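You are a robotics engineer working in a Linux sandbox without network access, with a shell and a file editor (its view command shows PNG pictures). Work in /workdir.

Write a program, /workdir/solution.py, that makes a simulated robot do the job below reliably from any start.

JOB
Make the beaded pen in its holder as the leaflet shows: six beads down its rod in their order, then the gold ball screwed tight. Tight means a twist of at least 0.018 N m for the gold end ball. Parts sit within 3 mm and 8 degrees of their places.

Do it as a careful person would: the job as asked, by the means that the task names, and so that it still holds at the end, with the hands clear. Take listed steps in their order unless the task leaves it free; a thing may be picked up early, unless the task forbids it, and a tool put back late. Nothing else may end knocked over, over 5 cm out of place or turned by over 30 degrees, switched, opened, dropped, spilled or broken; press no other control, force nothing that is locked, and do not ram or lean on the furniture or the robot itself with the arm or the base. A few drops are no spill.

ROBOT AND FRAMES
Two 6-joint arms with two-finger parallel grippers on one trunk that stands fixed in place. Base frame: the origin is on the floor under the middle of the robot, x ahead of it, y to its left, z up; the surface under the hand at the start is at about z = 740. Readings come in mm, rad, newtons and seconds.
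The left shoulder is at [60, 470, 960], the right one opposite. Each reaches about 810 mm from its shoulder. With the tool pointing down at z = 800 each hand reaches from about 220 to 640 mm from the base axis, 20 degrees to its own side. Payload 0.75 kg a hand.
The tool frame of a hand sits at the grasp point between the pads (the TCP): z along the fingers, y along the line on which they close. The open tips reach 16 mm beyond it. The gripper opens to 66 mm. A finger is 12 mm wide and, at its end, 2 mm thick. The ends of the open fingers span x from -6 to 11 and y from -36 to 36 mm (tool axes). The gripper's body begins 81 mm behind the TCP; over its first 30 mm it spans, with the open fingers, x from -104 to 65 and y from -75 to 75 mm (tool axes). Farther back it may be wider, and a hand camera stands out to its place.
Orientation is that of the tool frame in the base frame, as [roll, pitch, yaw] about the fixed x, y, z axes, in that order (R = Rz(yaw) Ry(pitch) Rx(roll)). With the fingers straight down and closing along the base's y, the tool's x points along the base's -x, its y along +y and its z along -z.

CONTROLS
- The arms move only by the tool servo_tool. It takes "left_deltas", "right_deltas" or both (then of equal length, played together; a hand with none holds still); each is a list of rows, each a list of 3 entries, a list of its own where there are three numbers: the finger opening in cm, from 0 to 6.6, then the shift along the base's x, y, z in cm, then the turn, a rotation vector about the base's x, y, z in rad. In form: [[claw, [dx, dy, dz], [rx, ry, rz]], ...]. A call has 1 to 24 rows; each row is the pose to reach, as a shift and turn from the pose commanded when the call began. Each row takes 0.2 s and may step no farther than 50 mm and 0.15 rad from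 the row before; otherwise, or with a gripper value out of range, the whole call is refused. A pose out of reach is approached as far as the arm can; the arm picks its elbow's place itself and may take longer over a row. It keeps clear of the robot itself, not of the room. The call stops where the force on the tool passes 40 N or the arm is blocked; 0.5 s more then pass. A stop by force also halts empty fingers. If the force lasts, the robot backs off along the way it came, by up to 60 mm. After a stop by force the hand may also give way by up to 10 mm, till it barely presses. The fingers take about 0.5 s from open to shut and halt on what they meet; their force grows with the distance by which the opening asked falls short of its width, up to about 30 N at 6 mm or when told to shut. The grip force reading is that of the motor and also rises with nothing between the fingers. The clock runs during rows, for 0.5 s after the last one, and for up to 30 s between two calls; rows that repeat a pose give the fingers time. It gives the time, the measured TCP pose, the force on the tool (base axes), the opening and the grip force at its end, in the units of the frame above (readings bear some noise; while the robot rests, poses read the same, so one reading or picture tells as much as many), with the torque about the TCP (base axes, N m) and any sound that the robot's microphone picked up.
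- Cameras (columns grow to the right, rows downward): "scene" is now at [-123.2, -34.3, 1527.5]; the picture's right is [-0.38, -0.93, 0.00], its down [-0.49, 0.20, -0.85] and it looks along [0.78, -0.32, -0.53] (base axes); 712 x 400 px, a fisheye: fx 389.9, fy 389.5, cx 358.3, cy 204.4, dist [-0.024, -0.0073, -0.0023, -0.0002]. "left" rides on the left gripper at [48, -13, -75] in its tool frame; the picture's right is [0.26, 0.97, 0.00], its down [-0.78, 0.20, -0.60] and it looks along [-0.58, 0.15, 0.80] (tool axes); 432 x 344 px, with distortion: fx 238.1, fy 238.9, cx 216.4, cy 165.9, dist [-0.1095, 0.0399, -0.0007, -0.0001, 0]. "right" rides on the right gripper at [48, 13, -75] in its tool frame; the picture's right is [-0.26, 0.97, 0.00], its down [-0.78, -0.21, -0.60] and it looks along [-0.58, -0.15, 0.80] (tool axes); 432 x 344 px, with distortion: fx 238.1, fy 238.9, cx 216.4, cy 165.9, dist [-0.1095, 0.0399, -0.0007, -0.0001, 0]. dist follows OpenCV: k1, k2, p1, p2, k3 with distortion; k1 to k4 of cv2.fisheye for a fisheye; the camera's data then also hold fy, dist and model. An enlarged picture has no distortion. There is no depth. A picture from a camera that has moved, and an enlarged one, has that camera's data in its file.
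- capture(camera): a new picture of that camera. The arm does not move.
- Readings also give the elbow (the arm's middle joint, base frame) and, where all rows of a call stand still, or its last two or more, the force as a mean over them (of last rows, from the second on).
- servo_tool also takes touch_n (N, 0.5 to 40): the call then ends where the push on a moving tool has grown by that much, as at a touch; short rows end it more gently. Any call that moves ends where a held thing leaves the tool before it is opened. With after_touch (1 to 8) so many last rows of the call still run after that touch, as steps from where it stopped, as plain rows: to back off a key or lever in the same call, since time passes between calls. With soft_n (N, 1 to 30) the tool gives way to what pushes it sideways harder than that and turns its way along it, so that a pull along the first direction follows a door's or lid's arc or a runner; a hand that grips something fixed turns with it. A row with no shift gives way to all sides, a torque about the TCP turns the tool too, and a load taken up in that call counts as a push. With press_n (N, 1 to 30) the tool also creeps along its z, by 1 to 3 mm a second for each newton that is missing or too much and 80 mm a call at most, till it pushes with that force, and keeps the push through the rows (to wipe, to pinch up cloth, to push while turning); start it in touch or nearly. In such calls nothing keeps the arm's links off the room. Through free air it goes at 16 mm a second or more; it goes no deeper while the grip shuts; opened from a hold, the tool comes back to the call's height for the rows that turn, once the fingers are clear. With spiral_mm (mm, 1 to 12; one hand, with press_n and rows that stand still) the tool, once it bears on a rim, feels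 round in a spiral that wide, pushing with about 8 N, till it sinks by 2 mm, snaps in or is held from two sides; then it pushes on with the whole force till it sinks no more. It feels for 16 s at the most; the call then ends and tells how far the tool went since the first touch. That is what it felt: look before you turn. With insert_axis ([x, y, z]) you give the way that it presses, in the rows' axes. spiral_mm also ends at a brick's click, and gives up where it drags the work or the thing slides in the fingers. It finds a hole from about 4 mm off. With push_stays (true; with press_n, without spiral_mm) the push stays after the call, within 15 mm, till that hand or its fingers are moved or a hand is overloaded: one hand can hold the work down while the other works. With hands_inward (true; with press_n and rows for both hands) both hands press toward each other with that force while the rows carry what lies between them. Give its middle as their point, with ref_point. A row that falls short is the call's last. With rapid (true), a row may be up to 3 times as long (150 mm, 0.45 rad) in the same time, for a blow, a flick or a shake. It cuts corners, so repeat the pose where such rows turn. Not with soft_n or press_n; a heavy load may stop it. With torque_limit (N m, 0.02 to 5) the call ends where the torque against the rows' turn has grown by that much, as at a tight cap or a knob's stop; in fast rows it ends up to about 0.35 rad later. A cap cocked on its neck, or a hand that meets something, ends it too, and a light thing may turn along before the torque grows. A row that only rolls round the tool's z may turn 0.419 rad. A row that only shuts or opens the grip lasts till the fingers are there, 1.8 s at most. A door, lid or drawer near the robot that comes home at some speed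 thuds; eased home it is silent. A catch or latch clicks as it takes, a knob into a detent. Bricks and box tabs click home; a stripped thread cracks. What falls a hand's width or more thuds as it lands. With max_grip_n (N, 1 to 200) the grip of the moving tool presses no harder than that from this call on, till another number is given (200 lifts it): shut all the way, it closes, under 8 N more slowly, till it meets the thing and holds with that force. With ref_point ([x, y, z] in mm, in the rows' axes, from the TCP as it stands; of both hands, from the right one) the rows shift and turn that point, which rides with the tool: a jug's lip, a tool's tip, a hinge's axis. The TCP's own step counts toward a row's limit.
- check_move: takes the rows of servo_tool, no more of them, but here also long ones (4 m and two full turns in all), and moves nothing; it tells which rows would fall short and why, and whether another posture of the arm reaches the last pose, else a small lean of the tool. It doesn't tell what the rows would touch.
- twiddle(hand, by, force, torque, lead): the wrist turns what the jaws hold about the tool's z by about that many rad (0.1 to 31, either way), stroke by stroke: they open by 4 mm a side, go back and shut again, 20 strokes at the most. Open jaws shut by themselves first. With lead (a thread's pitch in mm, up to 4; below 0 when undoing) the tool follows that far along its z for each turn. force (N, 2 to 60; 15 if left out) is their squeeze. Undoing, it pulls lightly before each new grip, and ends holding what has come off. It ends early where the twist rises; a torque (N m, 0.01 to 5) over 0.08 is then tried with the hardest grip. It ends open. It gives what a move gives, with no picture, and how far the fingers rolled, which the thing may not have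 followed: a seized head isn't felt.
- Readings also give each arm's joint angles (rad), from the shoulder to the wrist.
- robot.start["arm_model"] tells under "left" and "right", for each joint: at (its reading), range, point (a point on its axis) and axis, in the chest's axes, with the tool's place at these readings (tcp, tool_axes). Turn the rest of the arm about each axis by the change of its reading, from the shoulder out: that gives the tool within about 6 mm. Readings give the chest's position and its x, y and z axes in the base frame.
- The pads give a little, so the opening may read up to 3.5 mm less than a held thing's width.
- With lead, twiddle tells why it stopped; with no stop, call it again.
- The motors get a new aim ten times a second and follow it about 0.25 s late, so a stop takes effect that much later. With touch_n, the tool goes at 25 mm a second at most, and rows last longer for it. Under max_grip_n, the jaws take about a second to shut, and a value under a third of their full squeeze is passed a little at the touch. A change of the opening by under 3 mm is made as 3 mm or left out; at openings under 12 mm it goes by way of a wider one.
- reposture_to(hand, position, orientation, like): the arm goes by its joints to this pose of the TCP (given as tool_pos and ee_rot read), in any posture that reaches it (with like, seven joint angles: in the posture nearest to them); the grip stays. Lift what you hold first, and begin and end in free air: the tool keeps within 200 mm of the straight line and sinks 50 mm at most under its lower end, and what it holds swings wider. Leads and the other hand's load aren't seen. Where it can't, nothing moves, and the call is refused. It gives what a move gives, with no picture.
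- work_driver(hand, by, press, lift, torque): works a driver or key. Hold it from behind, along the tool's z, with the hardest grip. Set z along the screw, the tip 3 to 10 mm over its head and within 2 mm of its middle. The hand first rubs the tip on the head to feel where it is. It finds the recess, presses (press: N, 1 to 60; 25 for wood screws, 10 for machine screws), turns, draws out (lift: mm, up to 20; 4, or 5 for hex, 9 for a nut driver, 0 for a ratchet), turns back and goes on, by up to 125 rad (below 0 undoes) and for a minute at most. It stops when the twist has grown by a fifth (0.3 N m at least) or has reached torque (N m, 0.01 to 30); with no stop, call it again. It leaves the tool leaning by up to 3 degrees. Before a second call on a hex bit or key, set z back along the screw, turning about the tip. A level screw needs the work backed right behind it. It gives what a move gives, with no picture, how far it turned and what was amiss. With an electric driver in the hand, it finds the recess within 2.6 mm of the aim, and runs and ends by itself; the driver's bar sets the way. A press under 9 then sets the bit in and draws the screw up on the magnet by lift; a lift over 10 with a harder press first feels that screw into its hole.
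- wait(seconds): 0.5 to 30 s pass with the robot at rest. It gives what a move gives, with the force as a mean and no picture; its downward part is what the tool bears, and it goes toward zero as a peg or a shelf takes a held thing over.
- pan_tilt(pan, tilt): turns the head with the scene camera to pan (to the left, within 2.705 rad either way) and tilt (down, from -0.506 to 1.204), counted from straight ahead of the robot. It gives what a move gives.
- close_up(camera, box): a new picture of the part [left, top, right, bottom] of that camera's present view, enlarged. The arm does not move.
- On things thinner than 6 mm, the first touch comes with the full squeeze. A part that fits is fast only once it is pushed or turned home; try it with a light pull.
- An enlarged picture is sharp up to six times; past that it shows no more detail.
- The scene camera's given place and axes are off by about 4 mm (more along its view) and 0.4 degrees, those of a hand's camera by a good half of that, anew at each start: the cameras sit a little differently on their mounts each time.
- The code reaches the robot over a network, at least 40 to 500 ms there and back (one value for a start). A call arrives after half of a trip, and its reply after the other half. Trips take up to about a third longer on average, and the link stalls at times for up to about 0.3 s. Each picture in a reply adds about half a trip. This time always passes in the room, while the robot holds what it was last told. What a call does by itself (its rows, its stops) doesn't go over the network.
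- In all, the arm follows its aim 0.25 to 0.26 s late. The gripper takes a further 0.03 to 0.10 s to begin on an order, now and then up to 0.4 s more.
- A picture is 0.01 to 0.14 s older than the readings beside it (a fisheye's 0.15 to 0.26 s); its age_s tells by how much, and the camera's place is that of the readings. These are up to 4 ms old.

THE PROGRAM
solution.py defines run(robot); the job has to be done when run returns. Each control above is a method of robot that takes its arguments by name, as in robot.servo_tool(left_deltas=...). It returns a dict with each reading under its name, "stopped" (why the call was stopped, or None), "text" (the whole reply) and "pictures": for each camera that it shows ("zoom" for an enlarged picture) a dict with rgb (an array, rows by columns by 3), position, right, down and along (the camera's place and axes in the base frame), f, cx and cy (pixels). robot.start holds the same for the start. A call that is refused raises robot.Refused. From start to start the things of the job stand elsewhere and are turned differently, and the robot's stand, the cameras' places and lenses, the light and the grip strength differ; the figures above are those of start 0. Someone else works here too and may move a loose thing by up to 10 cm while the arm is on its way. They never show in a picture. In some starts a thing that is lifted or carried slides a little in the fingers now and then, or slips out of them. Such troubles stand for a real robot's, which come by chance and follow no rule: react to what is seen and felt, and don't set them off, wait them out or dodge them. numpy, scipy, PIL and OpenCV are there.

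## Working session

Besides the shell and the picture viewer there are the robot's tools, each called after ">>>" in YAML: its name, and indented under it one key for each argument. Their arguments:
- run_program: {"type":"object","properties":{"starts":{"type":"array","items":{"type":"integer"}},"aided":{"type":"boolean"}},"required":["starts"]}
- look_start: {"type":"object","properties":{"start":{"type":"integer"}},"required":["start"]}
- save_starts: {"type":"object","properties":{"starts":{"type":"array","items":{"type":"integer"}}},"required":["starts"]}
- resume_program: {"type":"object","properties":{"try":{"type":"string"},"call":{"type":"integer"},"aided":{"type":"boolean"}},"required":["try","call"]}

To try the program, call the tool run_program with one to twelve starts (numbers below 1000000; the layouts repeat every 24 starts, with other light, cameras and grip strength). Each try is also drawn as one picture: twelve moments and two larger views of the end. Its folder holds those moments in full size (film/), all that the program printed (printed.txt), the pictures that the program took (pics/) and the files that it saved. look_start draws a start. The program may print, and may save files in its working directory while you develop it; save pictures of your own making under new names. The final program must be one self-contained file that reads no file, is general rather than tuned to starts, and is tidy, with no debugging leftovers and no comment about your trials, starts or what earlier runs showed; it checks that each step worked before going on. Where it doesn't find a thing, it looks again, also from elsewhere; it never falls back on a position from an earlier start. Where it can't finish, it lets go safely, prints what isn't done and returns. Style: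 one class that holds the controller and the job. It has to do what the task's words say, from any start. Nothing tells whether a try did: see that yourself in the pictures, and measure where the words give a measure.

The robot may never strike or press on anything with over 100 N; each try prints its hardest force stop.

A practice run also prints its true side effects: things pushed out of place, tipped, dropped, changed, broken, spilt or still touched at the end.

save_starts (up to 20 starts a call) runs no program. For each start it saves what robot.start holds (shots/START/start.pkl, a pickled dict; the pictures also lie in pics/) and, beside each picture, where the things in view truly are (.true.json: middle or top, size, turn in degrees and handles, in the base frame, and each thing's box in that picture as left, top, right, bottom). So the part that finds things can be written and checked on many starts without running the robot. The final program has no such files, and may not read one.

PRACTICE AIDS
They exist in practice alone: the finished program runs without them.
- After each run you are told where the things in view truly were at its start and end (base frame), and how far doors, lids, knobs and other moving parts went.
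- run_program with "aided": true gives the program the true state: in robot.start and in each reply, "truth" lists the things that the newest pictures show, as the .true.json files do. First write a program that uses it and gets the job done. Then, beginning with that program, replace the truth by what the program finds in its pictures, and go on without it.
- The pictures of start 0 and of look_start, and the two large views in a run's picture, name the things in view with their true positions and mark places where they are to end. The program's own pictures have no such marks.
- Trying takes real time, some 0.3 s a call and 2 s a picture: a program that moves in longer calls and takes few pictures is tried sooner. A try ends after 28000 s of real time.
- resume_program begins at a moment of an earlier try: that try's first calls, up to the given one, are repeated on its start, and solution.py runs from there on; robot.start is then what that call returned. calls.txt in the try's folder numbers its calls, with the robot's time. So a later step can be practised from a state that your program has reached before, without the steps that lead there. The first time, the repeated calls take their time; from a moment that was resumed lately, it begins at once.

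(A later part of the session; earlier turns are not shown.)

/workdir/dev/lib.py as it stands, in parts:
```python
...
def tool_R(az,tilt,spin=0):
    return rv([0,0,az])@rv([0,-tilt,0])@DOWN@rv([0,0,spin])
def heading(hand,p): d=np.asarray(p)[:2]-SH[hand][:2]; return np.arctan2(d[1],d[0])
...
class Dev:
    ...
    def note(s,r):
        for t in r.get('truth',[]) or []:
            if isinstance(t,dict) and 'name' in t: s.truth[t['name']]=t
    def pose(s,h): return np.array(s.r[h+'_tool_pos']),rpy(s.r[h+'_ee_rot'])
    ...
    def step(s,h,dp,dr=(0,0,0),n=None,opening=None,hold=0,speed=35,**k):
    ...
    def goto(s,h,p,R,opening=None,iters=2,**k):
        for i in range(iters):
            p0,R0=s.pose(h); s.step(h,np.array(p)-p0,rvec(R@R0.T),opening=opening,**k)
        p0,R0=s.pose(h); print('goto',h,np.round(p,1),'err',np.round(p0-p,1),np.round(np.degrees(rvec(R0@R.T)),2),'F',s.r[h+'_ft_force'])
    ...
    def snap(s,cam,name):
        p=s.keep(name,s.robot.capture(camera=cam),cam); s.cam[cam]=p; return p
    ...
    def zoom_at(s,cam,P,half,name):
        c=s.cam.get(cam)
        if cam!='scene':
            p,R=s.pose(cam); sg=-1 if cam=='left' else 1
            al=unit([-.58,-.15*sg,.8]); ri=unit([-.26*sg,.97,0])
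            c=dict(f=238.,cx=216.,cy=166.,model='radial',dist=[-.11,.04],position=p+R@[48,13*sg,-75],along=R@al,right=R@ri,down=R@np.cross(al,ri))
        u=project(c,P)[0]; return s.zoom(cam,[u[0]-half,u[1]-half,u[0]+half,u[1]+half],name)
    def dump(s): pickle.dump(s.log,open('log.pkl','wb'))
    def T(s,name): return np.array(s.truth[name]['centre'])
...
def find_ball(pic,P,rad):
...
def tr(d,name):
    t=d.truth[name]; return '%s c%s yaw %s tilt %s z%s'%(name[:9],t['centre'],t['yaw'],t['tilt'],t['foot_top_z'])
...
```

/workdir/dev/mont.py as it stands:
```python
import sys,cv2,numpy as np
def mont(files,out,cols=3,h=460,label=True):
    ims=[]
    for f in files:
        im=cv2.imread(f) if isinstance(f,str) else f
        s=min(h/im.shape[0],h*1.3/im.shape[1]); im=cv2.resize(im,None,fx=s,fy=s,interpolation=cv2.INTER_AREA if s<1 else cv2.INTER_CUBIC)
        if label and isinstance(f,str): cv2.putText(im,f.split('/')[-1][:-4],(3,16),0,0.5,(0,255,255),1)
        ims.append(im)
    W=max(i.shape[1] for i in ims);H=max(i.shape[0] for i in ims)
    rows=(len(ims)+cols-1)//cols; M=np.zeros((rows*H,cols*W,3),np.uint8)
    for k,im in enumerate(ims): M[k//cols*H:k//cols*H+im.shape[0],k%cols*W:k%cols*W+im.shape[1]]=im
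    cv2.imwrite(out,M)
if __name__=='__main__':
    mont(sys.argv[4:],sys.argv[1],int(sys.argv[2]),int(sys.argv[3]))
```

View /workdir/start0/pics/000_scene.png

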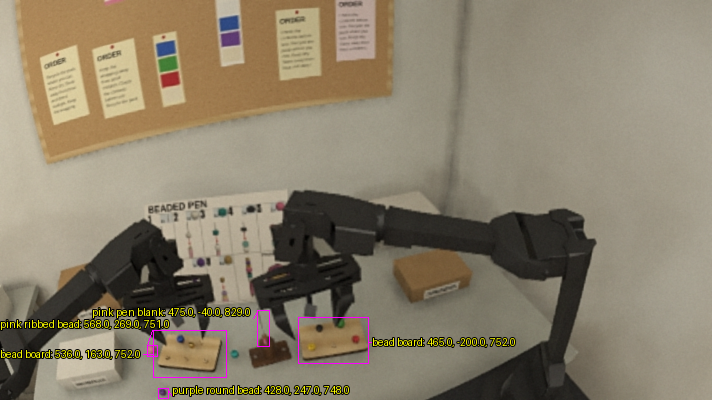

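```bash
cd /workdir; cat runs/006_start0/solution.py; cat runs/006_start0/printed.txt | tail -40; cat runs/007_start0/solution.py; cat runs/007_start0/printed.txt | tail -30;  cat runs/008_start0/solution.py; cat runs/008_start0/printed.txt | tail -30
```

```text
import sys; sys.path.insert(0,'/workdir/dev')
from lib import *
def run(robot):
    d=Dev(robot)
    tip=np.array([475,-40,913.])
    h='right'; az=heading(h,tip)-0.5; u=np.array([np.cos(az),np.sin(az),0])
    d.goto(h,tip-u*170+[0,0,110],tool_R(az,np.radians(30)),iters=1)
    d.goto(h,tip-u*100+[0,0,-20],tool_R(az,np.radians(62)))
    h='left'; name='gold end ball'; T=np.radians(30)
    b=d.T(name); R=tool_R(heading(h,b),T)
    d.goto(h,b+[-30,30,150],R,iters=1)
    pick(d,h,name,R,8,op=32)
    p,_=d.pose(h); R=tool_R(heading(h,tip),T)
    d.goto(h,[p[0],p[1],980],R,iters=1)
    d.goto(h,tip+[0,0,45]-R[:,2]*11,R)
    d.zoom_at('right',tip+[0,0,20],40,'obs0')
    for i in range(7):
        e=tip+[0,0,14]-d.T(name); print(tr(d,name),e)
        d.step(h,e)
    d.zoom_at('right',tip+[0,0,10],36,'obs1')
    p,Rm=d.pose(h); d.zoom_at(h,p+Rm@[0,0,11]-[0,0,8],70,'own')
    for i in range(7):
        d.step(h,[0,0,-3])
        print(d.r[h+'_tool_pos'],d.r[h+'_ft_force'],tr(d,name),tr(d,'pink pen blank'))
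    d.zoom_at('right',tip,36,'obs2')
    d.dump()
goto right [ 312.8  -90.7 1023. ] err [ 0.8 -0.6 -5.5] [-0.58  0.75  0.41] F [1.9, 5.0, 0.3]
goto right [379.6 -69.9 893. ] err [-1.  -3.6 -2.9] [-0.37 -0.23  0.27] F [-0.2, -3.2, 1.7]
goto left [518. 182. 910.] err [-1.4  1.4  4.9] [-0.56  0.74 -0.1 ] F [0.7, 0.3, 2.5]
goto left [527.1 165.6 803.3] err [-0.1 -1.2 -0.7] [-0.19 -0.25 -0.24] F [-4.0, 2.3, 1.8]
seen [542.3 153.2 770.2] 0.6286067962646484 [548. 152. 760.]
goto left [531.8 160.  791.8] err [ 1.  -0.9  1. ] [-0.04 -0.21  0.04] F [-1.4, 1.3, 1.2]
seen [542.1 152.9 768.8] 0.6441836357116699 [548. 152. 760.]
goto left [537.5 155.9 778.3] err [ 0.4 -1.3 -0.2] [-0.21 -0.09 -0.31] F [-2.7, 2.2, 2.3]
in tool [ 0.3  1.4 12. ] 0.6478474736213684
grip 14.1 30.6
truth {'name': 'gold end ball', 'centre': [543.0, 151.0, 784.0], 'size': [16.0, 16.0, 16.0], 'yaw': -103.0, 'tilt': 1, 'foot_top_z': [776.0, 793.0]} in read tool [ 1.   0.7 21.2]
goto left [534.8 155.7 980. ] err [ 4.7 -5.8 -2.2] [-0.17  0.54  0.05] F [0.8, -1.0, -2.2]
goto left [471.5 -35.7 967.5] err [1.7 0.7 0.6] [ 0.28 -0.57 -0.26] F [-5.2, 7.4, -0.9]
gold end  c[482.0, -39.0, 950.0] yaw -121.0 tilt 2 z[942.0, 959.0] [ -7.  -1. -23.]
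gold end  c[478.0, -39.0, 921.0] yaw -120.0 tilt 0 z[913.0, 929.0] [-3. -1.  6.]
gold end  c[476.0, -38.0, 921.0] yaw -120.0 tilt 1 z[913.0, 929.0] [-1. -2.  6.]
gold end  c[473.0, -41.0, 929.0] yaw -120.0 tilt 1 z[921.0, 937.0] [ 2.  1. -2.]
gold end  c[473.0, -41.0, 929.0] yaw -120.0 tilt 0 z[921.0, 937.0] [ 2.  1. -2.]
gold end  c[473.0, -42.0, 930.0] yaw -120.0 tilt 0 z[922.0, 938.0] [ 2.  2. -3.]
gold end  c[475.0, -43.0, 931.0] yaw -120.0 tilt 0 z[923.0, 939.0] [ 0.  3. -4.]
[467.5, -36.5, 936.5] [5.7, -6.6, 3.1] gold end  c[476.0, -40.0, 919.0] yaw -121.0 tilt 0 z[911.0, 927.0] pink pen  c[475.0, -40.0, 829.0] yaw -92.0 tilt 0 z[745.0, 913.0]
[467.8, -36.7, 936.5] [3.7, -6.4, 3.6] gold end  c[476.0, -41.0, 919.0] yaw -121.0 tilt 0 z[911.0, 927.0] pink pen  c[475.0, -40.0, 829.0] yaw -92.0 tilt 0 z[745.0, 913.0]
[468.3, -37.2, 936.4] [3.1, -5.4, 4.9] gold end  c[476.0, -41.0, 919.0] yaw -121.0 tilt 1 z[911.0, 927.0] pink pen  c[475.0, -41.0, 829.0] yaw -90.0 tilt 1 z[745.0, 913.0]
[468.3, -37.2, 936.4] [2.9, -5.3, 5.3] gold end  c[476.0, -42.0, 919.0] yaw -121.0 tilt 1 z[911.0, 927.0] pink pen  c[475.0, -41.0, 829.0] yaw -90.0 tilt 1 z[745.0, 913.0]
[468.3, -37.2, 936.3] [1.9, -4.5, 7.1] gold end  c[476.0, -42.0, 919.0] yaw -121.0 tilt 1 z[911.0, 927.0] pink pen  c[475.0, -41.0, 829.0] yaw -90.0 tilt 1 z[745.0, 913.0]
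[468.3, -37.2, 936.2] [3.1, -4.8, 7.5] gold end  c[476.0, -42.0, 919.0] yaw -121.0 tilt 1 z[911.0, 927.0] pink pen  c[475.0, -41.0, 829.0] yaw -90.0 tilt 1 z[745.0, 913.0]
[468.3, -37.3, 936.2] [-0.8, -0.9, 8.8] gold end  c[476.0, -42.0, 919.0] yaw -121.0 tilt 1 z[911.0, 927.0] pink pen  c[475.0, -41.0, 829.0] yaw -90.0 tilt 1 z[745.0, 913.0]
import sys; sys.path.insert(0,'/workdir/dev')
from lib import *
def run(robot):
    print(robot.start.keys())
    r=robot.wait(seconds=0.5); robot.start.update({k:v for k,v in r.items() if k!='pictures'})
    d=Dev(robot); h='left'; name='gold end ball'; tip=np.array([475,-40,913.])
    def show(tag): print(tag,d.r[h+'_tool_pos'],d.r[h+'_ft_force'],d.r[h+'_moment'],d.r[h+'_opening'],tr(d,name),tr(d,'pink pen blank'))
    d.step(h,[0,0,7]); show('up')
    for i in range(4):
        d.step(h,[0,0,0],[0,0,0.15],ref_point=list(d.pose(h)[1][:,2]*11)); show('ccw')
    for i in range(8):
        d.step(h,[0,0,0],[0,0,-0.15],ref_point=list(d.pose(h)[1][:,2]*11)); show('cw')
    d.zoom_at('right',tip,36,'obs3')
    d.step(h,[0,0,0],opening=26,hold=3); show('open')
    d.zoom_at('right',tip,36,'obs4')
    d.step(h,[0,0,0],[0,0,0.6],ref_point=list(d.pose(h)[1][:,2]*11)); show('back')
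    for i in range(4):
        r=robot.twiddle(hand=h,by=6.0,force=8,torque=0.03,lead=0.5); d.r=r; d.note(r)
        print([l for l in r['text'].split('\n') if not l.startswith(('left','right','chest','head'))]); show('tw')
        d.zoom_at('right',tip,36,'tw%d'%i)
    d.dump()
dict_keys(['stopped', 'text', 't', 'left_tool_pos', 'left_ee_rot', 'left_ft_force', 'left_moment', 'left_opening', 'left_grip_force', 'left_joint angles', 'left_elbow', 'right_tool_pos', 'right_ee_rot', 'right_ft_force', 'right_moment', 'right_opening', 'right_grip_force', 'right_joint angles', 'right_elbow', 'chest position', 'chest axes', 'head pan, tilt', '4.74 times; it has an f, cx and cy of its own', 'truth', 'pictures', 'arm_model'])
up [465.8, -33.8, 931.5] [-5.4, 7.3, -0.2] [-0.03, -0.07, 0.02] 14.7 gold end  c[475.0, -40.0, 920.0] yaw -121.0 tilt 0 z[911.0, 928.0] pink pen  c[475.0, -40.0, 829.0] yaw -90.0 tilt 0 z[746.0, 913.0]
ccw [465.9, -34.4, 932.1] [-5.3, 6.4, 0.0] [-0.04, -0.02, -0.09] 14.7 gold end  c[477.0, -40.0, 920.0] yaw -116.0 tilt 1 z[911.0, 928.0] pink pen  c[476.0, -40.0, 830.0] yaw -90.0 tilt 1 z[746.0, 913.0]
ccw [463.8, -36.1, 931.9] [-5.1, 6.1, -0.8] [-0.09, 0.01, -0.08] 14.5 gold end  c[477.0, -40.0, 920.0] yaw -116.0 tilt 1 z[911.0, 928.0] pink pen  c[476.0, -40.0, 830.0] yaw -90.0 tilt 1 z[746.0, 913.0]
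ccw [462.2, -37.9, 931.2] [-6.8, 6.8, -0.7] [0.0, 0.0, -0.07] 14.5 gold end  c[477.0, -40.0, 920.0] yaw -116.0 tilt 1 z[911.0, 928.0] pink pen  c[476.0, -40.0, 830.0] yaw -90.0 tilt 1 z[746.0, 913.0]
ccw [461.1, -39.5, 931.2] [-6.5, 6.5, -1.5] [-0.03, 0.06, -0.09] 14.7 gold end  c[477.0, -40.0, 920.0] yaw -116.0 tilt 1 z[911.0, 928.0] pink pen  c[476.0, -40.0, 830.0] yaw -90.0 tilt 1 z[746.0, 913.0]
cw [464.9, -38.0, 917.9] [5.6, -9.2, 1.1] [0.05, -0.01, 0.06] 14.5 gold end  c[477.0, -39.0, 919.0] yaw -116.0 tilt 1 z[911.0, 927.0] pink pen  c[476.0, -40.0, 829.0] yaw -90.0 tilt 1 z[745.0, 913.0]
cw [466.0, -36.7, 918.5] [4.5, -8.8, -0.9] [0.05, 0.03, 0.03] 14.5 gold end  c[477.0, -39.0, 919.0] yaw -116.0 tilt 1 z[911.0, 927.0] pink pen  c[476.0, -40.0, 829.0] yaw -90.0 tilt 1 z[745.0, 913.0]
cw [467.5, -35.2, 918.5] [5.5, -8.6, -0.1] [0.07, 0.07, 0.02] 14.5 gold end  c[477.0, -39.0, 919.0] yaw -116.0 tilt 1 z[911.0, 927.0] pink pen  c[476.0, -40.0, 829.0] yaw -90.0 tilt 1 z[745.0, 913.0]
cw [468.4, -34.0, 918.7] [4.7, -6.1, -0.5] [-0.03, -0.01, -0.01] 14.5 gold end  c[476.0, -39.0, 919.0] yaw -116.0 tilt 1 z[911.0, 927.0] pink pen  c[475.0, -40.0, 829.0] yaw -90.0 tilt 1 z[745.0, 913.0]
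cw [467.3, -32.0, 920.8] [-1.3, 1.2, -1.9] [0.01, 0.0, 0.02] 14.5 gold end  c[475.0, -40.0, 919.0] yaw -116.0 tilt 0 z[911.0, 927.0] pink pen  c[475.0, -40.0, 829.0] yaw -90.0 tilt 0 z[745.0, 913.0]
cw [468.5, -32.0, 932.6] [-5.6, 5.8, -0.6] [-0.01, -0.07, 0.02] 14.5 gold end  c[474.0, -41.0, 919.0] yaw -116.0 tilt 1 z[911.0, 927.0] pink pen  c[475.0, -41.0, 829.0] yaw -90.0 tilt 1 z[745.0, 913.0]
cw [470.2, -31.8, 931.9] [-5.1, 5.8, -0.9] [-0.02, -0.03, 0.07] 14.5 gold end  c[474.0, -42.0, 919.0] yaw -116.0 tilt 1 z[911.0, 927.0] pink pen  c[475.0, -41.0, 829.0] yaw -90.0 tilt 1 z[745.0, 913.0]
cw [471.9, -30.7, 932.2] [-6.1, 6.7, -1.0] [-0.01, -0.01, 0.05] 14.5 gold end  c[474.0, -42.0, 919.0] yaw -116.0 tilt 1 z[911.0, 927.0] pink pen  c[475.0, -41.0, 829.0] yaw -90.0 tilt 1 z[745.0, 913.0]
Traceback (most recent call last):
  File "solution.py", line 13, in run
    d.zoom_at('right',tip,36,'obs3')
    ~~~~~~~~~^^^^^^^^^^^^^^^^^^^^^^^
  File "/workdir/dev/lib.py", line 68, in zoom_at
    c=s.cam[cam]
      ~~~~~^^^^^
KeyError: 'right'
import sys; sys.path.insert(0,'/workdir/dev')
from lib import *
def run(robot):
    print(robot.start.keys())
    r=robot.wait(seconds=0.5); robot.start.update({k:v for k,v in r.items() if k!='pictures'})
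    d=Dev(robot); h='left'; name='gold end ball'; tip=np.array([475,-40,913.])
    def show(tag): print(tag,d.r[h+'_tool_pos'],d.r[h+'_joint angles'],d.r[h+'_ft_force'],d.r[h+'_moment'],d.r[h+'_opening'],tr(d,name),)
    d.step(h,[0,0,7]); show('up')
    for i in range(4):
        d.step(h,[0,0,0],[0,0,0.15],ref_point=list(d.pose(h)[1][:,2]*11)); show('ccw')
    for i in range(8):
        d.step(h,[0,0,0],[0,0,-0.15],ref_point=list(d.pose(h)[1][:,2]*11)); show('cw')
    d.zoom_at('right',tip,36,'obs3')
    d.step(h,[0,0,0],opening=26,hold=3); show('open')
    d.zoom_at('right',tip,36,'obs4')
    d.step(h,[0,0,0],[0,0,0.6],ref_point=list(d.pose(h)[1][:,2]*11)); show('back')
    for i in range(4):
        r=robot.twiddle(hand=h,by=6.0,force=8,torque=0.03,lead=0.5); d.r=r; d.note(r)
        print([l for l in r['text'].split('\n') if not l.startswith(('left','right','chest','head'))]); show('tw')
        d.zoom_at('right',tip,36,'tw%d'%i)
    d.dump()
dict_keys(['stopped', 'text', 't', 'left_tool_pos', 'left_ee_rot', 'left_ft_force', 'left_moment', 'left_opening', 'left_grip_force', 'left_joint angles', 'left_elbow', 'right_tool_pos', 'right_ee_rot', 'right_ft_force', 'right_moment', 'right_opening', 'right_grip_force', 'right_joint angles', 'right_elbow', 'chest position', 'chest axes', 'head pan, tilt', '4.74 times; it has an f, cx and cy of its own', 'truth', 'pictures', 'arm_model'])
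up [465.9, -33.8, 931.6] [0.895, 0.757, 0.0, 0.92, -0.014, 0.944, 0.012] [-5.7, 6.5, -0.6] [-0.06, -0.03, 0.05] 14.7 gold end  c[475.0, -40.0, 920.0] yaw -121.0 tilt 0 z[911.0, 928.0]
ccw [465.8, -34.5, 931.8] [0.923, 0.766, 0.0, 0.904, -0.117, 0.962, 0.222] [-5.3, 7.1, 0.8] [-0.02, 0.02, -0.05] 14.7 gold end  c[477.0, -40.0, 920.0] yaw -116.0 tilt 1 z[911.0, 928.0]
ccw [463.8, -36.3, 932.0] [0.955, 0.789, 0.0, 0.862, -0.22, 1.011, 0.428] [-5.7, 6.1, -1.5] [-0.02, 0.01, -0.05] 14.5 gold end  c[477.0, -40.0, 920.0] yaw -116.0 tilt 1 z[911.0, 928.0]
ccw [462.1, -37.9, 931.2] [0.984, 0.827, 0.0, 0.796, -0.311, 1.082, 0.616] [-6.1, 6.7, -1.1] [-0.03, 0.03, -0.09] 14.5 gold end  c[477.0, -40.0, 920.0] yaw -116.0 tilt 1 z[911.0, 928.0]
ccw [461.1, -39.3, 931.0] [1.009, 0.892, 0.0, 0.674, -0.372, 1.197, 0.771] [-6.1, 8.0, -1.3] [-0.08, 0.04, -0.1] 14.7 gold end  c[477.0, -40.0, 920.0] yaw -116.0 tilt 1 z[911.0, 928.0]
cw [464.4, -37.7, 918.3] [0.986, 0.86, 0.0, 0.77, -0.323, 1.096, 0.635] [6.1, -9.6, 0.7] [0.03, 0.01, 0.08] 14.5 gold end  c[477.0, -39.0, 919.0] yaw -116.0 tilt 1 z[911.0, 927.0]
cw [466.1, -36.2, 918.5] [0.955, 0.815, 0.0, 0.855, -0.232, 1.005, 0.447] [5.0, -8.6, -0.1] [0.02, 0.02, 0.07] 14.5 gold end  c[476.0, -39.0, 919.0] yaw -116.0 tilt 1 z[911.0, 927.0]
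cw [467.2, -35.3, 918.5] [0.925, 0.794, 0.0, 0.894, -0.131, 0.962, 0.236] [6.3, -7.9, -0.6] [0.07, 0.02, 0.03] 14.5 gold end  c[477.0, -39.0, 919.0] yaw -116.0 tilt 1 z[911.0, 927.0]
cw [468.2, -33.2, 918.5] [0.894, 0.784, 0.0, 0.911, -0.019, 0.942, 0.017] [2.8, -3.5, -1.7] [-0.03, -0.01, 0.04] 14.5 gold end  c[476.0, -40.0, 919.0] yaw -116.0 tilt 0 z[911.0, 927.0]
cw [468.4, -32.6, 919.2] [0.864, 0.782, 0.0, 0.913, 0.096, 0.946, -0.204] [1.4, -3.1, -1.6] [-0.06, -0.01, 0.02] 14.5 gold end  c[475.0, -40.0, 919.0] yaw -116.0 tilt 0 z[911.0, 927.0]
cw [468.7, -32.5, 932.9] [0.836, 0.784, 0.0, 0.871, 0.204, 1.0, -0.412] [-4.5, 4.5, 0.3] [0.03, 0.0, 0.04] 14.5 gold end  c[475.0, -42.0, 919.0] yaw -117.0 tilt 1 z[911.0, 927.0]
cw [470.2, -31.4, 931.9] [0.806, 0.822, 0.0, 0.803, 0.295, 1.075, -0.604] [-6.3, 5.5, -1.7] [0.0, -0.03, 0.02] 14.5 gold end  c[474.0, -42.0, 919.0] yaw -117.0 tilt 1 z[911.0, 927.0]
cw [471.9, -30.5, 932.4] [0.782, 0.874, 0.0, 0.702, 0.363, 1.173, -0.766] [-6.9, 6.6, -1.0] [0.0, -0.01, 0.05] 14.5 gold end  c[474.0, -42.0, 919.0] yaw -117.0 tilt 1 z[911.0, 927.0]
open [471.4, -30.8, 932.2] [0.78, 0.876, 0.0, 0.7, 0.372, 1.176, -0.778] [-6.1, 5.7, -1.1] [-0.01, -0.01, 0.06] 26.5 gold end  c[474.0, -42.0, 919.0] yaw -117.0 tilt 1 z[911.0, 927.0]
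back [469.3, -32.1, 918.9] [0.888, 0.78, 0.0, 0.92, -0.007, 0.935, 0.003] [5.6, -7.3, 0.5] [0.06, 0.04, -0.04] 26.5 gold end  c[474.0, -42.0, 919.0] yaw -117.0 tilt 1 z[911.0, 927.0]
['t: 55.8', 'fingers rolled: 0.0', 'strokes: 0', 'stopped: the jaws are shut, and hold nothing']
tw [467.0, -31.4, 918.1] [0.894, 0.777, 0.0, 0.925, -0.016, 0.941, 0.007] [1.4, -1.6, -1.9] [0.07, 0.06, -0.02] 0.0 gold end  c[476.0, -42.0, 919.0] yaw -160.0 tilt 1 z[911.0, 927.0]
['t: 58.1', 'fingers rolled: 0.0', 'strokes: 0', 'stopped: the jaws are shut, and hold nothing']
tw [467.0, -31.4, 918.3] [0.894, 0.777, 0.0, 0.925, -0.016, 0.941, 0.007] [0.9, -1.7, -1.9] [0.03, 0.06, -0.05] 0.0 gold end  c[476.0, -42.0, 919.0] yaw -160.0 tilt 1 z[911.0, 927.0]
['t: 88.9', 'fingers rolled: 0.262', 'strokes: 1', 'stopped: the grip shut on nothing']
tw [469.5, -29.0, 910.9] [0.89, 0.775, 0.0, 0.953, -0.024, 0.909, -0.749] [-2.3, 2.2, -0.5] [-0.03, -0.02, -0.01] 0.0 gold end  c[475.0, -42.0, 919.0] yaw -149.0 tilt 1 z[911.0, 927.0]
['t: 91.2', 'fingers rolled: 0.0', 'strokes: 0', 'stopped: the jaws are shut, and hold nothing']
tw [469.6, -29.0, 911.1] [0.89, 0.775, 0.0, 0.951, -0.024, 0.909, -0.749] [-1.3, 1.7, -0.6] [-0.01, -0.01, 0.03] 0.0 gold end  c[475.0, -42.0, 919.0] yaw -149.0 tilt 1 z[911.0, 927.0]
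```

```bash
cd /workdir; cat > solution.py <<'EOF'
import sys; sys.path.insert(0,'/workdir/dev')
from lib import *
def run(robot):
    r=robot.wait(seconds=0.5); robot.start.update({k:v for k,v in r.items() if k!='pictures'})
    d=Dev(robot); name='gold end ball'; tip=np.array([475,-40,913.])
    d.step('left',[0,0,0],opening=35,hold=3)
    d.step('left',[0,0,60],speed=15); d.step('left',[-80,200,50])
    h='right'; az=heading(h,tip); R=tool_R(az,np.radians(12)); b=tip+[0,0,6]
    d.step(h,[-30,-30,80])
    d.goto(h,b-R[:,2]*60,R,opening=36)
    for i,back in enumerate([30,15,7,7]):
        z=d.zoom_at(h,b,55,'z%d'%i); 
        p,Rm=d.pose(h); c=z['position']; t=d.T(name)
        b2,m=find_ball(z,b,9.0); print('seen',b2.round(1),m,t)
        b=b2
        d.goto(h,b-R[:,2]*back,R)
    z=d.zoom_at(h,b,55,'z9'); d.snap(h,'full')
    d.dump()
EOF
```

```text
(no output)
```

>>> resume_program:
  try: "006_start0"
  call: 38
  aided: true

```text
start 0: the program ran to its end; ended at 56 s after 21 calls; force stops 0; side effects: none; picture: runs/013_start0/film.png
truly, at the start (base frame, mm): white round bead middle [358.0, 69.0, 748.0], turned -112.0 degrees; teal faceted bead middle [498.0, 46.0, 747.0], turned 81.0 degrees; black flat bead middle [497.0, -178.0, 763.0], turned -100.0 degrees; pink ribbed bead middle [568.0, 269.0, 751.0], turned -20.0 degrees; yellow flat bead middle [447.0, -142.0, 763.0], turned -100.0 degrees; purple round bead middle [428.0, 247.0, 748.0], turned 2.0 degrees; gold end ball middle [548.0, 152.0, 760.0], turned -100.0 degrees; pink pen blank middle [475.0, -40.0, 829.0], turned -90.0 degrees; bead board middle [536.0, 163.0, 752.0], turned -110.0 degrees; blue faceted bead middle [572.0, 179.0, 765.0], turned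 -110.0 degrees; red round bead middle [429.0, -249.0, 766.0], turned -100.0 degrees; bead board middle [465.0, -200.0, 752.0], turned -100.0 degrees; green ribbed bead middle [488.0, -232.0, 769.0], turned -100.0 degrees
truly, at the end (base frame, mm): teal faceted bead middle [498.0, 46.0, 747.0], turned 81.0 degrees; black flat bead middle [497.0, -178.0, 763.0], turned -100.0 degrees; pink ribbed bead middle [568.0, 269.0, 751.0], turned -20.0 degrees; yellow flat bead middle [447.0, -142.0, 763.0], turned -100.0 degrees; purple round bead middle [428.0, 247.0, 748.0], turned 2.0 degrees; gold end ball middle [476.0, -42.0, 919.0], turned -121.0 degrees; pink pen blank middle [475.0, -41.0, 829.0], turned -90.0 degrees; bead board middle [465.0, -200.0, 752.0], turned -100.0 degrees; green ribbed bead middle [488.0, -232.0, 769.0], turned -100.0 degrees; red round bead middle [429.0, -249.0, 766.0], turned -100.0 degrees; bead board middle [536.0, 163.0, 752.0], turned -110.0 degrees; leaflet middle [777.0, 20.0, 873.0], turned -102.0 degrees; white supply box middle [550.0, 460.0, 767.0], turned -87.0 degrees
goto right [466.3 -49.  977.7] err [-0.3  1.4  0.3] [-0.05  0.4   0.14] F [-6.3, -6.5, -2.1]
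seen [480.9 -42.  907.1] 0.7910556793212891 [476. -42. 919.]
goto right [476.6 -46.5 936.4] err [ 0.7 -0.7  0.8] [ 0.33 -0.2   0.22] F [0.2, 0.8, 1.9]
seen [478.8 -41.2 909.5] 0.7157934904098511 [476. -42. 919.]
goto right [476.7 -43.4 924.2] err [-0.9 -1.2 -4.2] [-0.57  0.43 -0.22] F [-5.8, -6.0, -1.2]
seen [478.4 -41.3 910.8] 0.717932939529419 [476. -42. 919.]
goto right [477.4 -42.4 917.6] err [1.8 2.1 0.6] [ 0.41 -0.44 -0.15] F [1.7, 1.8, 1.6]
seen [478.  -41.4 910.9] 0.7295562028884888 [476. -42. 919.]
goto right [477.  -42.4 917.7] err [-2.5  0.5 -4.9] [-0.37  0.64  0.35] F [-1.0, 0.0, -0.5]
```

```bash
cd /workdir/runs/013_start0; python3 ../../dev/mont.py /tmp/m.png 3 400 z0.png z1.png z2.png z3.png z9.png full.png; tail -3 calls.txt
```

```text
57 55.1 s servo_tool
58 55.2 s close_up
59 55.4 s capture
```

View /tmp/m.png

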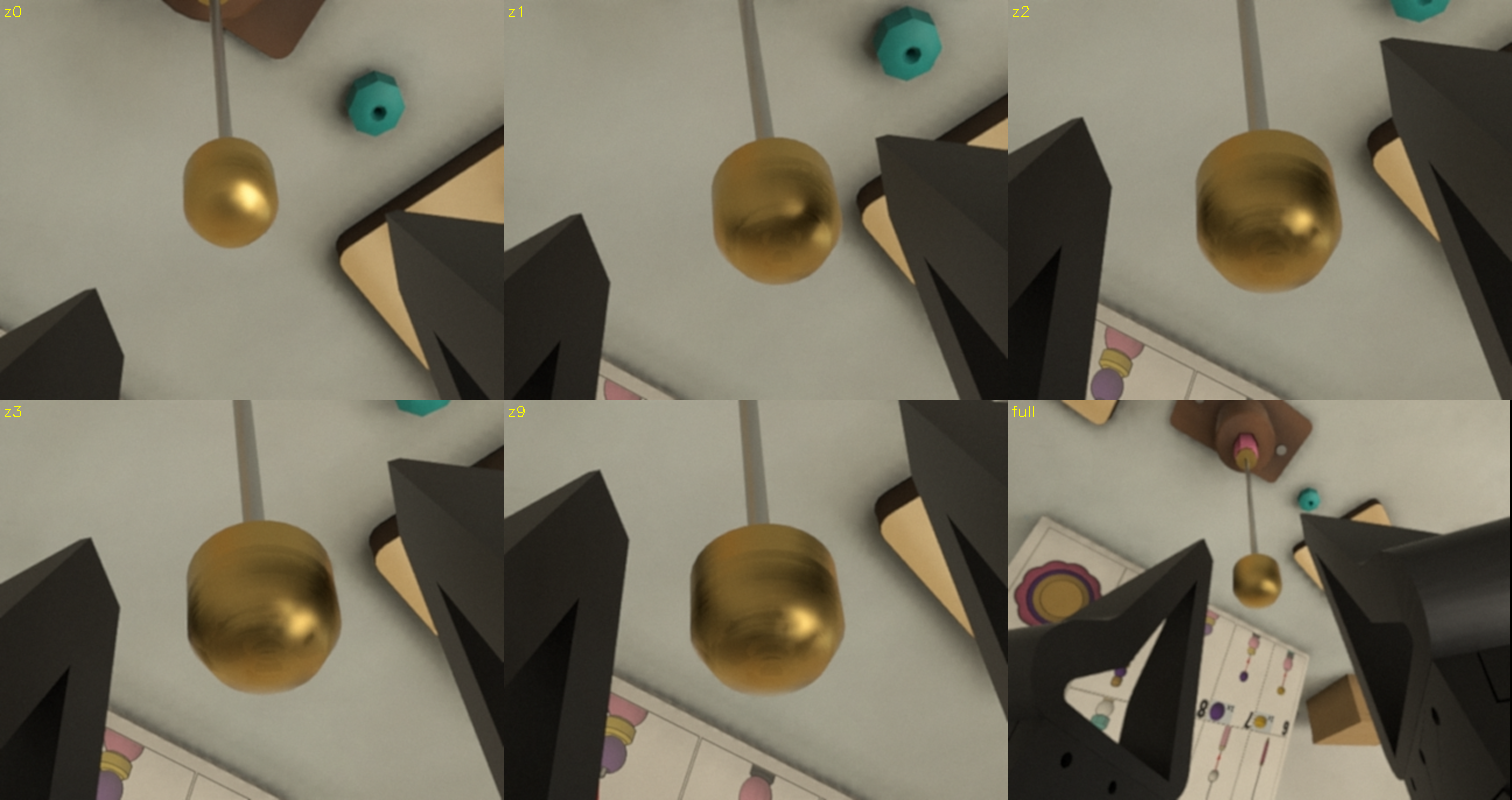

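```bash
cd /workdir; cat > solution.py <<'EOF'
import sys; sys.path.insert(0,'/workdir/dev')
from lib import *
def run(robot):
    r=robot.wait(seconds=0.5); robot.start.update({k:v for k,v in r.items() if k!='pictures'})
    d=Dev(robot); name='gold end ball'; h='right'
    def show(tag):
        p,Rm=d.pose(h); d.zoom_at(h,p+Rm@[0,0,5],55,tag)
        print(tag,d.r[h+'_tool_pos'],d.r[h+'_joint angles'][-1],d.r[h+'_ft_force'],d.r[h+'_moment'],d.r[h+'_opening'],tr(d,name),tr(d,'pink pen blank'))
    d.step(h,[0,0,9]); show('up')
    for i in range(8):
        r=robot.twiddle(hand=h,by=1.0 if i<2 else 3.0,force=8,torque=0.03,lead=0.5); d.r=r; d.note(r)
        print([l for l in r['text'].split('\n') if not l.startswith(('left','right','chest','head'))]); show('tw%d'%i)
    d.dump()
EOF
```

```text
(no output)
```

>>> resume_program:
  try: "013_start0"
  call: 59
  aided: true

```text
start 0: the program ran to its end; ended at 379 s after 19 calls; force stops 0; side effects: pen ball is still touched; picture: runs/014_start0/film.png
truly, at the start (base frame, mm): white round bead middle [358.0, 69.0, 748.0], turned -112.0 degrees; teal faceted bead middle [498.0, 46.0, 747.0], turned 81.0 degrees; black flat bead middle [497.0, -178.0, 763.0], turned -100.0 degrees; pink ribbed bead middle [568.0, 269.0, 751.0], turned -20.0 degrees; yellow flat bead middle [447.0, -142.0, 763.0], turned -100.0 degrees; purple round bead middle [428.0, 247.0, 748.0], turned 2.0 degrees; gold end ball middle [548.0, 152.0, 760.0], turned -100.0 degrees; pink pen blank middle [475.0, -40.0, 829.0], turned -90.0 degrees; bead board middle [536.0, 163.0, 752.0], turned -110.0 degrees; blue faceted bead middle [572.0, 179.0, 765.0], turned -110.0 degrees; red round bead middle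 [429.0, -249.0, 766.0], turned -100.0 degrees; bead board middle [465.0, -200.0, 752.0], turned -100.0 degrees; green ribbed bead middle [488.0, -232.0, 769.0], turned -100.0 degrees
truly, at the end (base frame, mm): white round bead middle [358.0, 69.0, 748.0], turned -112.0 degrees; teal faceted bead middle [498.0, 46.0, 747.0], turned 81.0 degrees; black flat bead middle [497.0, -178.0, 763.0], turned -100.0 degrees; pink ribbed bead middle [568.0, 269.0, 751.0], turned -20.0 degrees; yellow flat bead middle [447.0, -142.0, 763.0], turned -100.0 degrees; purple round bead middle [428.0, 247.0, 748.0], turned 2.0 degrees; gold end ball middle [477.0, -41.0, 919.0], turned 131.0 degrees; pink pen blank middle [476.0, -40.0, 829.0], turned -90.0 degrees; bead board middle [465.0, -200.0, 752.0], turned -100.0 degrees; green ribbed bead middle [488.0, -232.0, 769.0], turned -100.0 degrees; red round bead middle [429.0, -249.0, 766.0], turned -100.0 degrees; bead board middle [536.0, 163.0, 752.0], turned -110.0 degrees; leaflet middle [777.0, 20.0, 873.0], turned -102.0 degrees; white supply box middle [550.0, 460.0, 767.0], turned -87.0 degrees
] yaw -90.0 tilt 1 z[745.0, 913.0]
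['t: 140.8', 'fingers rolled: 0.89', 'strokes: 3', 'stopped: the grip shut on nothing']
tw0 [478.1, -37.4, 905.8] 2.382 [0.8, 1.6, 2.4] [-0.05, -0.02, -0.01] 10.5 gold end  c[477.0, -40.0, 919.0] yaw -172.0 tilt 1 z[911.0, 927.0] pink pen  c[476.0, -40.0, 829.0] yaw -90.0 tilt 1 z[745.0, 913.0]
['t: 177.2', 'fingers rolled: 0.349', 'strokes: 2', 'stopped: the twist at the wrist rose to the torque asked for']
tw1 [475.9, -35.8, 910.7] 2.346 [3.9, 4.1, 0.9] [-0.07, 0.06, -0.03] 58.4 gold end  c[475.0, -40.0, 919.0] yaw 166.0 tilt 0 z[911.0, 927.0] pink pen  c[475.0, -40.0, 829.0] yaw -89.0 tilt 0 z[745.0, 913.0]
['t: 210.0', 'fingers rolled: 0.14', 'strokes: 2', 'stopped: the twist at the wrist rose to the torque asked for']
tw2 [474.3, -37.6, 913.3] 2.943 [-3.2, -3.6, -0.5] [0.08, -0.05, 0.06] 39.3 gold end  c[474.0, -39.0, 919.0] yaw 161.0 tilt 1 z[911.0, 927.0] pink pen  c[475.0, -40.0, 829.0] yaw -90.0 tilt 1 z[745.0, 913.0]
['t: 248.8', 'fingers rolled: 0.017', 'strokes: 1', 'stopped: the grip shut on nothing']
tw3 [473.7, -42.0, 892.8] 3.06 [-1.4, -1.0, 0.8] [-0.03, 0.01, 0.04] 8.0 gold end  c[476.0, -41.0, 919.0] yaw 157.0 tilt 1 z[911.0, 927.0] pink pen  c[475.0, -41.0, 829.0] yaw -90.0 tilt 1 z[745.0, 913.0]
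['t: 290.9', 'fingers rolled: 0.017', 'strokes: 2', 'stopped: the grip shut on nothing']
tw4 [472.8, -43.3, 876.7] 3.06 [1.0, 1.0, 1.2] [-0.05, -0.03, 0.0] 4.6 gold end  c[477.0, -41.0, 919.0] yaw 158.0 tilt 1 z[911.0, 927.0] pink pen  c[476.0, -40.0, 829.0] yaw -90.0 tilt 1 z[745.0, 913.0]
['t: 332.6', 'fingers rolled: 0.017', 'strokes: 2', 'stopped: the twist at the wrist rose to the torque asked for']
tw5 [472.0, -46.5, 876.7] 3.058 [-0.3, -1.2, -1.2] [0.03, -0.05, 0.02] 51.4 gold end  c[477.0, -40.0, 919.0] yaw 162.0 tilt 1 z[911.0, 927.0] pink pen  c[476.0, -40.0, 829.0] yaw -90.0 tilt 1 z[745.0, 913.0]
['t: 355.5', 'fingers rolled: 0.0', 'strokes: 0', 'stopped: the grip shut on nothing']
tw6 [471.1, -46.0, 869.0] 3.053 [-5.6, -3.5, -0.5] [-0.05, -0.11, -0.01] 2.9 gold end  c[477.0, -40.0, 919.0] yaw 160.0 tilt 1 z[911.0, 927.0] pink pen  c[476.0, -40.0, 829.0] yaw -90.0 tilt 1 z[745.0, 913.0]
['t: 378.9', 'fingers rolled: 0.0', 'strokes: 2', 'stopped: the twist at the wrist rose to the torque asked for']
tw7 [472.0, -48.6, 871.1] 3.06 [2.8, 2.3, -0.2] [0.01, -0.04, 0.07] 9.2 gold end  c[477.0, -41.0, 919.0] yaw 131.0 tilt 1 z[911.0, 927.0] pink pen  c[476.0, -40.0, 829.0] yaw -90.0 tilt 1 z[745.0, 913.0]
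```

```bash
cd /workdir/runs/014_start0; head -3 printed.txt; python3 ../../dev/mont.py /tmp/m.png 5 300 up.png tw?.png; tail -3 calls.txt
```

```text
up [474.3, -41.9, 920.0] -0.012 [-2.9, -2.6, -1.7] [0.02, -0.07, -0.02] 35.9 gold end  c[476.0, -42.0, 919.0] yaw -121.0 tilt 1 z[911.0, 927.0] pink pen  c[475.0, -41.0, 829.0] yaw -90.0 tilt 1 z[745.0, 913.0]
['t: 140.8', 'fingers rolled: 0.89', 'strokes: 3', 'stopped: the grip shut on nothing']
tw0 [478.1, -37.4, 905.8] 2.382 [0.8, 1.6, 2.4] [-0.05, -0.02, -0.01] 10.5 gold end  c[477.0, -40.0, 919.0] yaw -172.0 tilt 1 z[911.0, 927.0] pink pen  c[476.0, -40.0, 829.0] yaw -90.0 tilt 1 z[745.0, 913.0]
76 355.6 s close_up
77 378.9 s twiddle
78 379.1 s close_up
```

View /tmp/m.png

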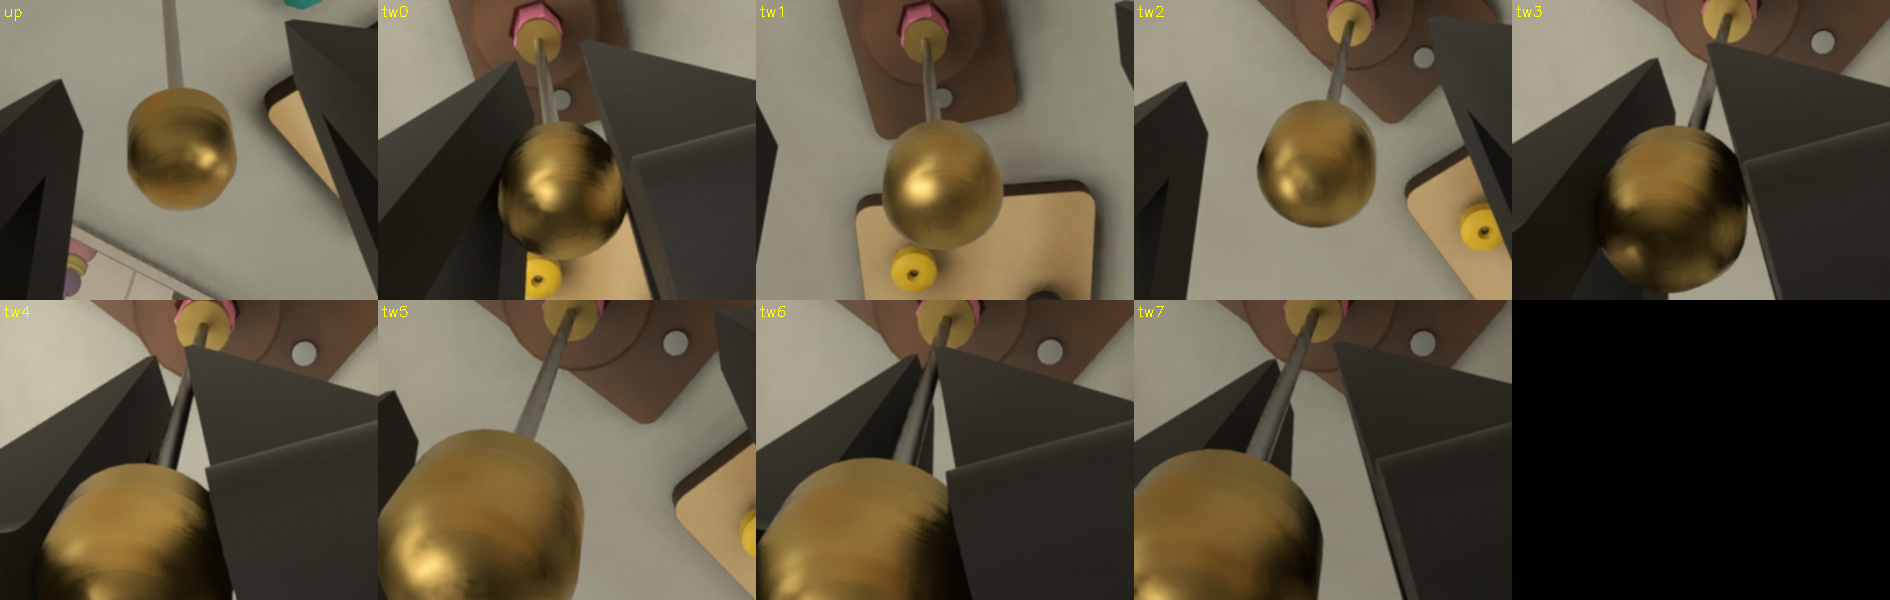

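```bash
cd /workdir; cat > solution.py <<'EOF'
import sys; sys.path.insert(0,'/workdir/dev')
from lib import *
def run(robot):
    r=robot.wait(seconds=0.5); robot.start.update({k:v for k,v in r.items() if k!='pictures'})
    d=Dev(robot); name='gold end ball'; h='right'
    def show(tag,pic=False):
        if pic:
            p,Rm=d.pose(h); d.zoom_at(h,p+Rm@[0,0,5],55,tag)
        print(tag,d.r[h+'_tool_pos'],d.r[h+'_joint angles'][-1],d.r[h+'_moment'],d.r[h+'_opening'],d.r[h+'_grip_force'],tr(d,name)[9:],d.truth['pink pen blank']['yaw'])
    d.step(h,[0,0,9]); show('up',True)
    z=d.pose(h)[1][:,2]
    d.step(h,[0,0,0],-0.75*z,n=3,opening=26)
    for i in range(30):
        d.step(h,[0,0,0],opening=0,hold=2,max_grip_n=8)
        d.step(h,[0,0,0],1.5*z,n=6); show('s%d'%i,i%5==0)
        d.step(h,[0,0,0],opening=26,hold=1)
        d.step(h,[0,0,0],-1.5*z,n=4)
    show('end',True)
    d.dump()
EOF
```

```text
(no output)
```

>>> resume_program:
  try: "013_start0"
  call: 59
  aided: true

```text
start 0: the program ran to its end; ended at 258 s after 131 calls; force stops 0; side effects: none; picture: runs/015_start0/film.png
truly, at the start (base frame, mm): white round bead middle [358.0, 69.0, 748.0], turned -112.0 degrees; teal faceted bead middle [498.0, 46.0, 747.0], turned 81.0 degrees; black flat bead middle [497.0, -178.0, 763.0], turned -100.0 degrees; pink ribbed bead middle [568.0, 269.0, 751.0], turned -20.0 degrees; yellow flat bead middle [447.0, -142.0, 763.0], turned -100.0 degrees; purple round bead middle [428.0, 247.0, 748.0], turned 2.0 degrees; gold end ball middle [548.0, 152.0, 760.0], turned -100.0 degrees; pink pen blank middle [475.0, -40.0, 829.0], turned -90.0 degrees; bead board middle [536.0, 163.0, 752.0], turned -110.0 degrees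; blue faceted bead middle [572.0, 179.0, 765.0], turned -110.0 degrees; red round bead middle [429.0, -249.0, 766.0], turned -100.0 degrees; bead board middle [465.0, -200.0, 752.0], turned -100.0 degrees; green ribbed bead middle [488.0, -232.0, 769.0], turned -100.0 degrees
truly, at the end (base frame, mm): white round bead middle [358.0, 69.0, 748.0], turned -112.0 degrees; teal faceted bead middle [498.0, 46.0, 747.0], turned 81.0 degrees; black flat bead middle [497.0, -178.0, 763.0], turned -100.0 degrees; pink ribbed bead middle [568.0, 269.0, 751.0], turned -20.0 degrees; yellow flat bead middle [447.0, -142.0, 763.0], turned -100.0 degrees; purple round bead middle [428.0, 247.0, 748.0], turned 2.0 degrees; gold end ball middle [475.0, -40.0, 915.0], turned -121.0 degrees; pink pen blank middle [475.0, -40.0, 829.0], turned -92.0 degrees; bead board middle [465.0, -200.0, 752.0], turned -100.0 degrees; green ribbed bead middle [488.0, -232.0, 769.0], turned -100.0 degrees; red round bead middle [429.0, -249.0, 766.0], turned -100.0 degrees; bead board middle [536.0, 163.0, 752.0], turned -110.0 degrees; blue faceted bead middle [572.0, 179.0, 765.0], turned -110.0 degrees; leaflet middle [777.0, 20.0, 873.0], turned -102.0 degrees; white supply box middle [550.0, 460.0, 767.0], turned -87.0 degrees
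0, 926.0] -90.0
s11 [474.7, -42.1, 924.9] 0.742 [0.07, -0.03, 0.05] 15.5 7.8  c[474.0, -42.0, 917.0] yaw -102.0 tilt 1 z[909.0, 925.0] -90.0
s12 [475.3, -42.6, 928.5] 0.747 [0.04, -0.04, 0.05] 15.3 8.8  c[475.0, -42.0, 917.0] yaw 168.0 tilt 1 z[909.0, 925.0] -90.0
s13 [475.4, -42.5, 927.9] 0.742 [-0.01, -0.03, 0.03] 15.3 8.9  c[474.0, -42.0, 917.0] yaw 77.0 tilt 1 z[908.0, 925.0] -90.0
s14 [475.8, -42.6, 929.9] 0.745 [0.02, -0.03, 0.06] 15.1 8.4  c[474.0, -42.0, 916.0] yaw -10.0 tilt 1 z[908.0, 924.0] -90.0
s15 [475.7, -42.4, 927.9] 0.744 [0.0, -0.06, -0.01] 15.3 8.7  c[474.0, -42.0, 916.0] yaw -102.0 tilt 1 z[908.0, 924.0] -90.0
s16 [475.1, -42.4, 928.8] 0.745 [-0.02, 0.01, 0.05] 15.3 7.8  c[475.0, -42.0, 918.0] yaw 167.0 tilt 1 z[910.0, 926.0] -90.0
s17 [476.3, -42.8, 930.2] 0.745 [0.03, 0.04, 0.03] 15.1 8.6  c[475.0, -42.0, 916.0] yaw 80.0 tilt 1 z[908.0, 924.0] -90.0
s18 [475.7, -42.5, 927.6] 0.747 [-0.02, -0.07, 0.08] 15.3 8.5  c[474.0, -42.0, 916.0] yaw -12.0 tilt 1 z[908.0, 924.0] -90.0
s19 [474.9, -42.5, 927.2] 0.744 [-0.07, 0.02, 0.07] 15.3 8.0  c[474.0, -42.0, 917.0] yaw -103.0 tilt 1 z[908.0, 925.0] -90.0
s20 [476.3, -42.7, 929.4] 0.745 [-0.05, 0.02, 0.05] 15.1 8.8  c[474.0, -42.0, 915.0] yaw 170.0 tilt 1 z[907.0, 923.0] -90.0
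s21 [476.0, -42.8, 929.2] 0.747 [0.07, -0.04, 0.01] 15.1 8.4  c[474.0, -42.0, 915.0] yaw 81.0 tilt 1 z[907.0, 923.0] -90.0
s22 [474.7, -42.5, 927.9] 0.747 [0.01, -0.02, 0.05] 15.3 7.6  c[474.0, -42.0, 915.0] yaw -12.0 tilt 1 z[907.0, 923.0] -90.0
s23 [476.3, -42.5, 928.9] 0.745 [-0.04, 0.07, 0.07] 15.1 8.5  c[474.0, -42.0, 915.0] yaw -100.0 tilt 1 z[907.0, 923.0] -90.0
s24 [474.2, -41.2, 926.8] 0.749 [0.0, -0.06, 0.05] 15.5 7.6  c[475.0, -40.0, 915.0] yaw -122.0 tilt 0 z[907.0, 923.0] -93.0
s25 [473.0, -41.8, 927.3] 0.745 [-0.01, -0.02, 0.06] 16.0 6.0  c[476.0, -41.0, 916.0] yaw -120.0 tilt 0 z[908.0, 924.0] -92.0
s26 [474.6, -41.1, 927.5] 0.75 [-0.1, 0.08, 0.08] 15.8 6.3  c[476.0, -40.0, 916.0] yaw -120.0 tilt 0 z[908.0, 924.0] -92.0
s27 [473.1, -41.8, 925.2] 0.744 [0.0, -0.03, 0.08] 16.0 6.3  c[476.0, -41.0, 916.0] yaw -120.0 tilt 1 z[908.0, 924.0] -92.0
s28 [473.1, -41.0, 927.6] 0.747 [0.05, 0.01, 0.07] 15.5 7.9  c[475.0, -40.0, 915.0] yaw -122.0 tilt 0 z[907.0, 923.0] -93.0
s29 [474.2, -41.5, 927.6] 0.745 [-0.1, 0.03, 0.07] 15.8 6.9  c[475.0, -40.0, 915.0] yaw -121.0 tilt 0 z[907.0, 923.0] -93.0
end [473.0, -39.5, 927.6] -0.766 [0.02, -0.04, 0.0] 25.6 0.1  c[475.0, -40.0, 915.0] yaw -121.0 tilt 0 z[907.0, 923.0] -92.0
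```

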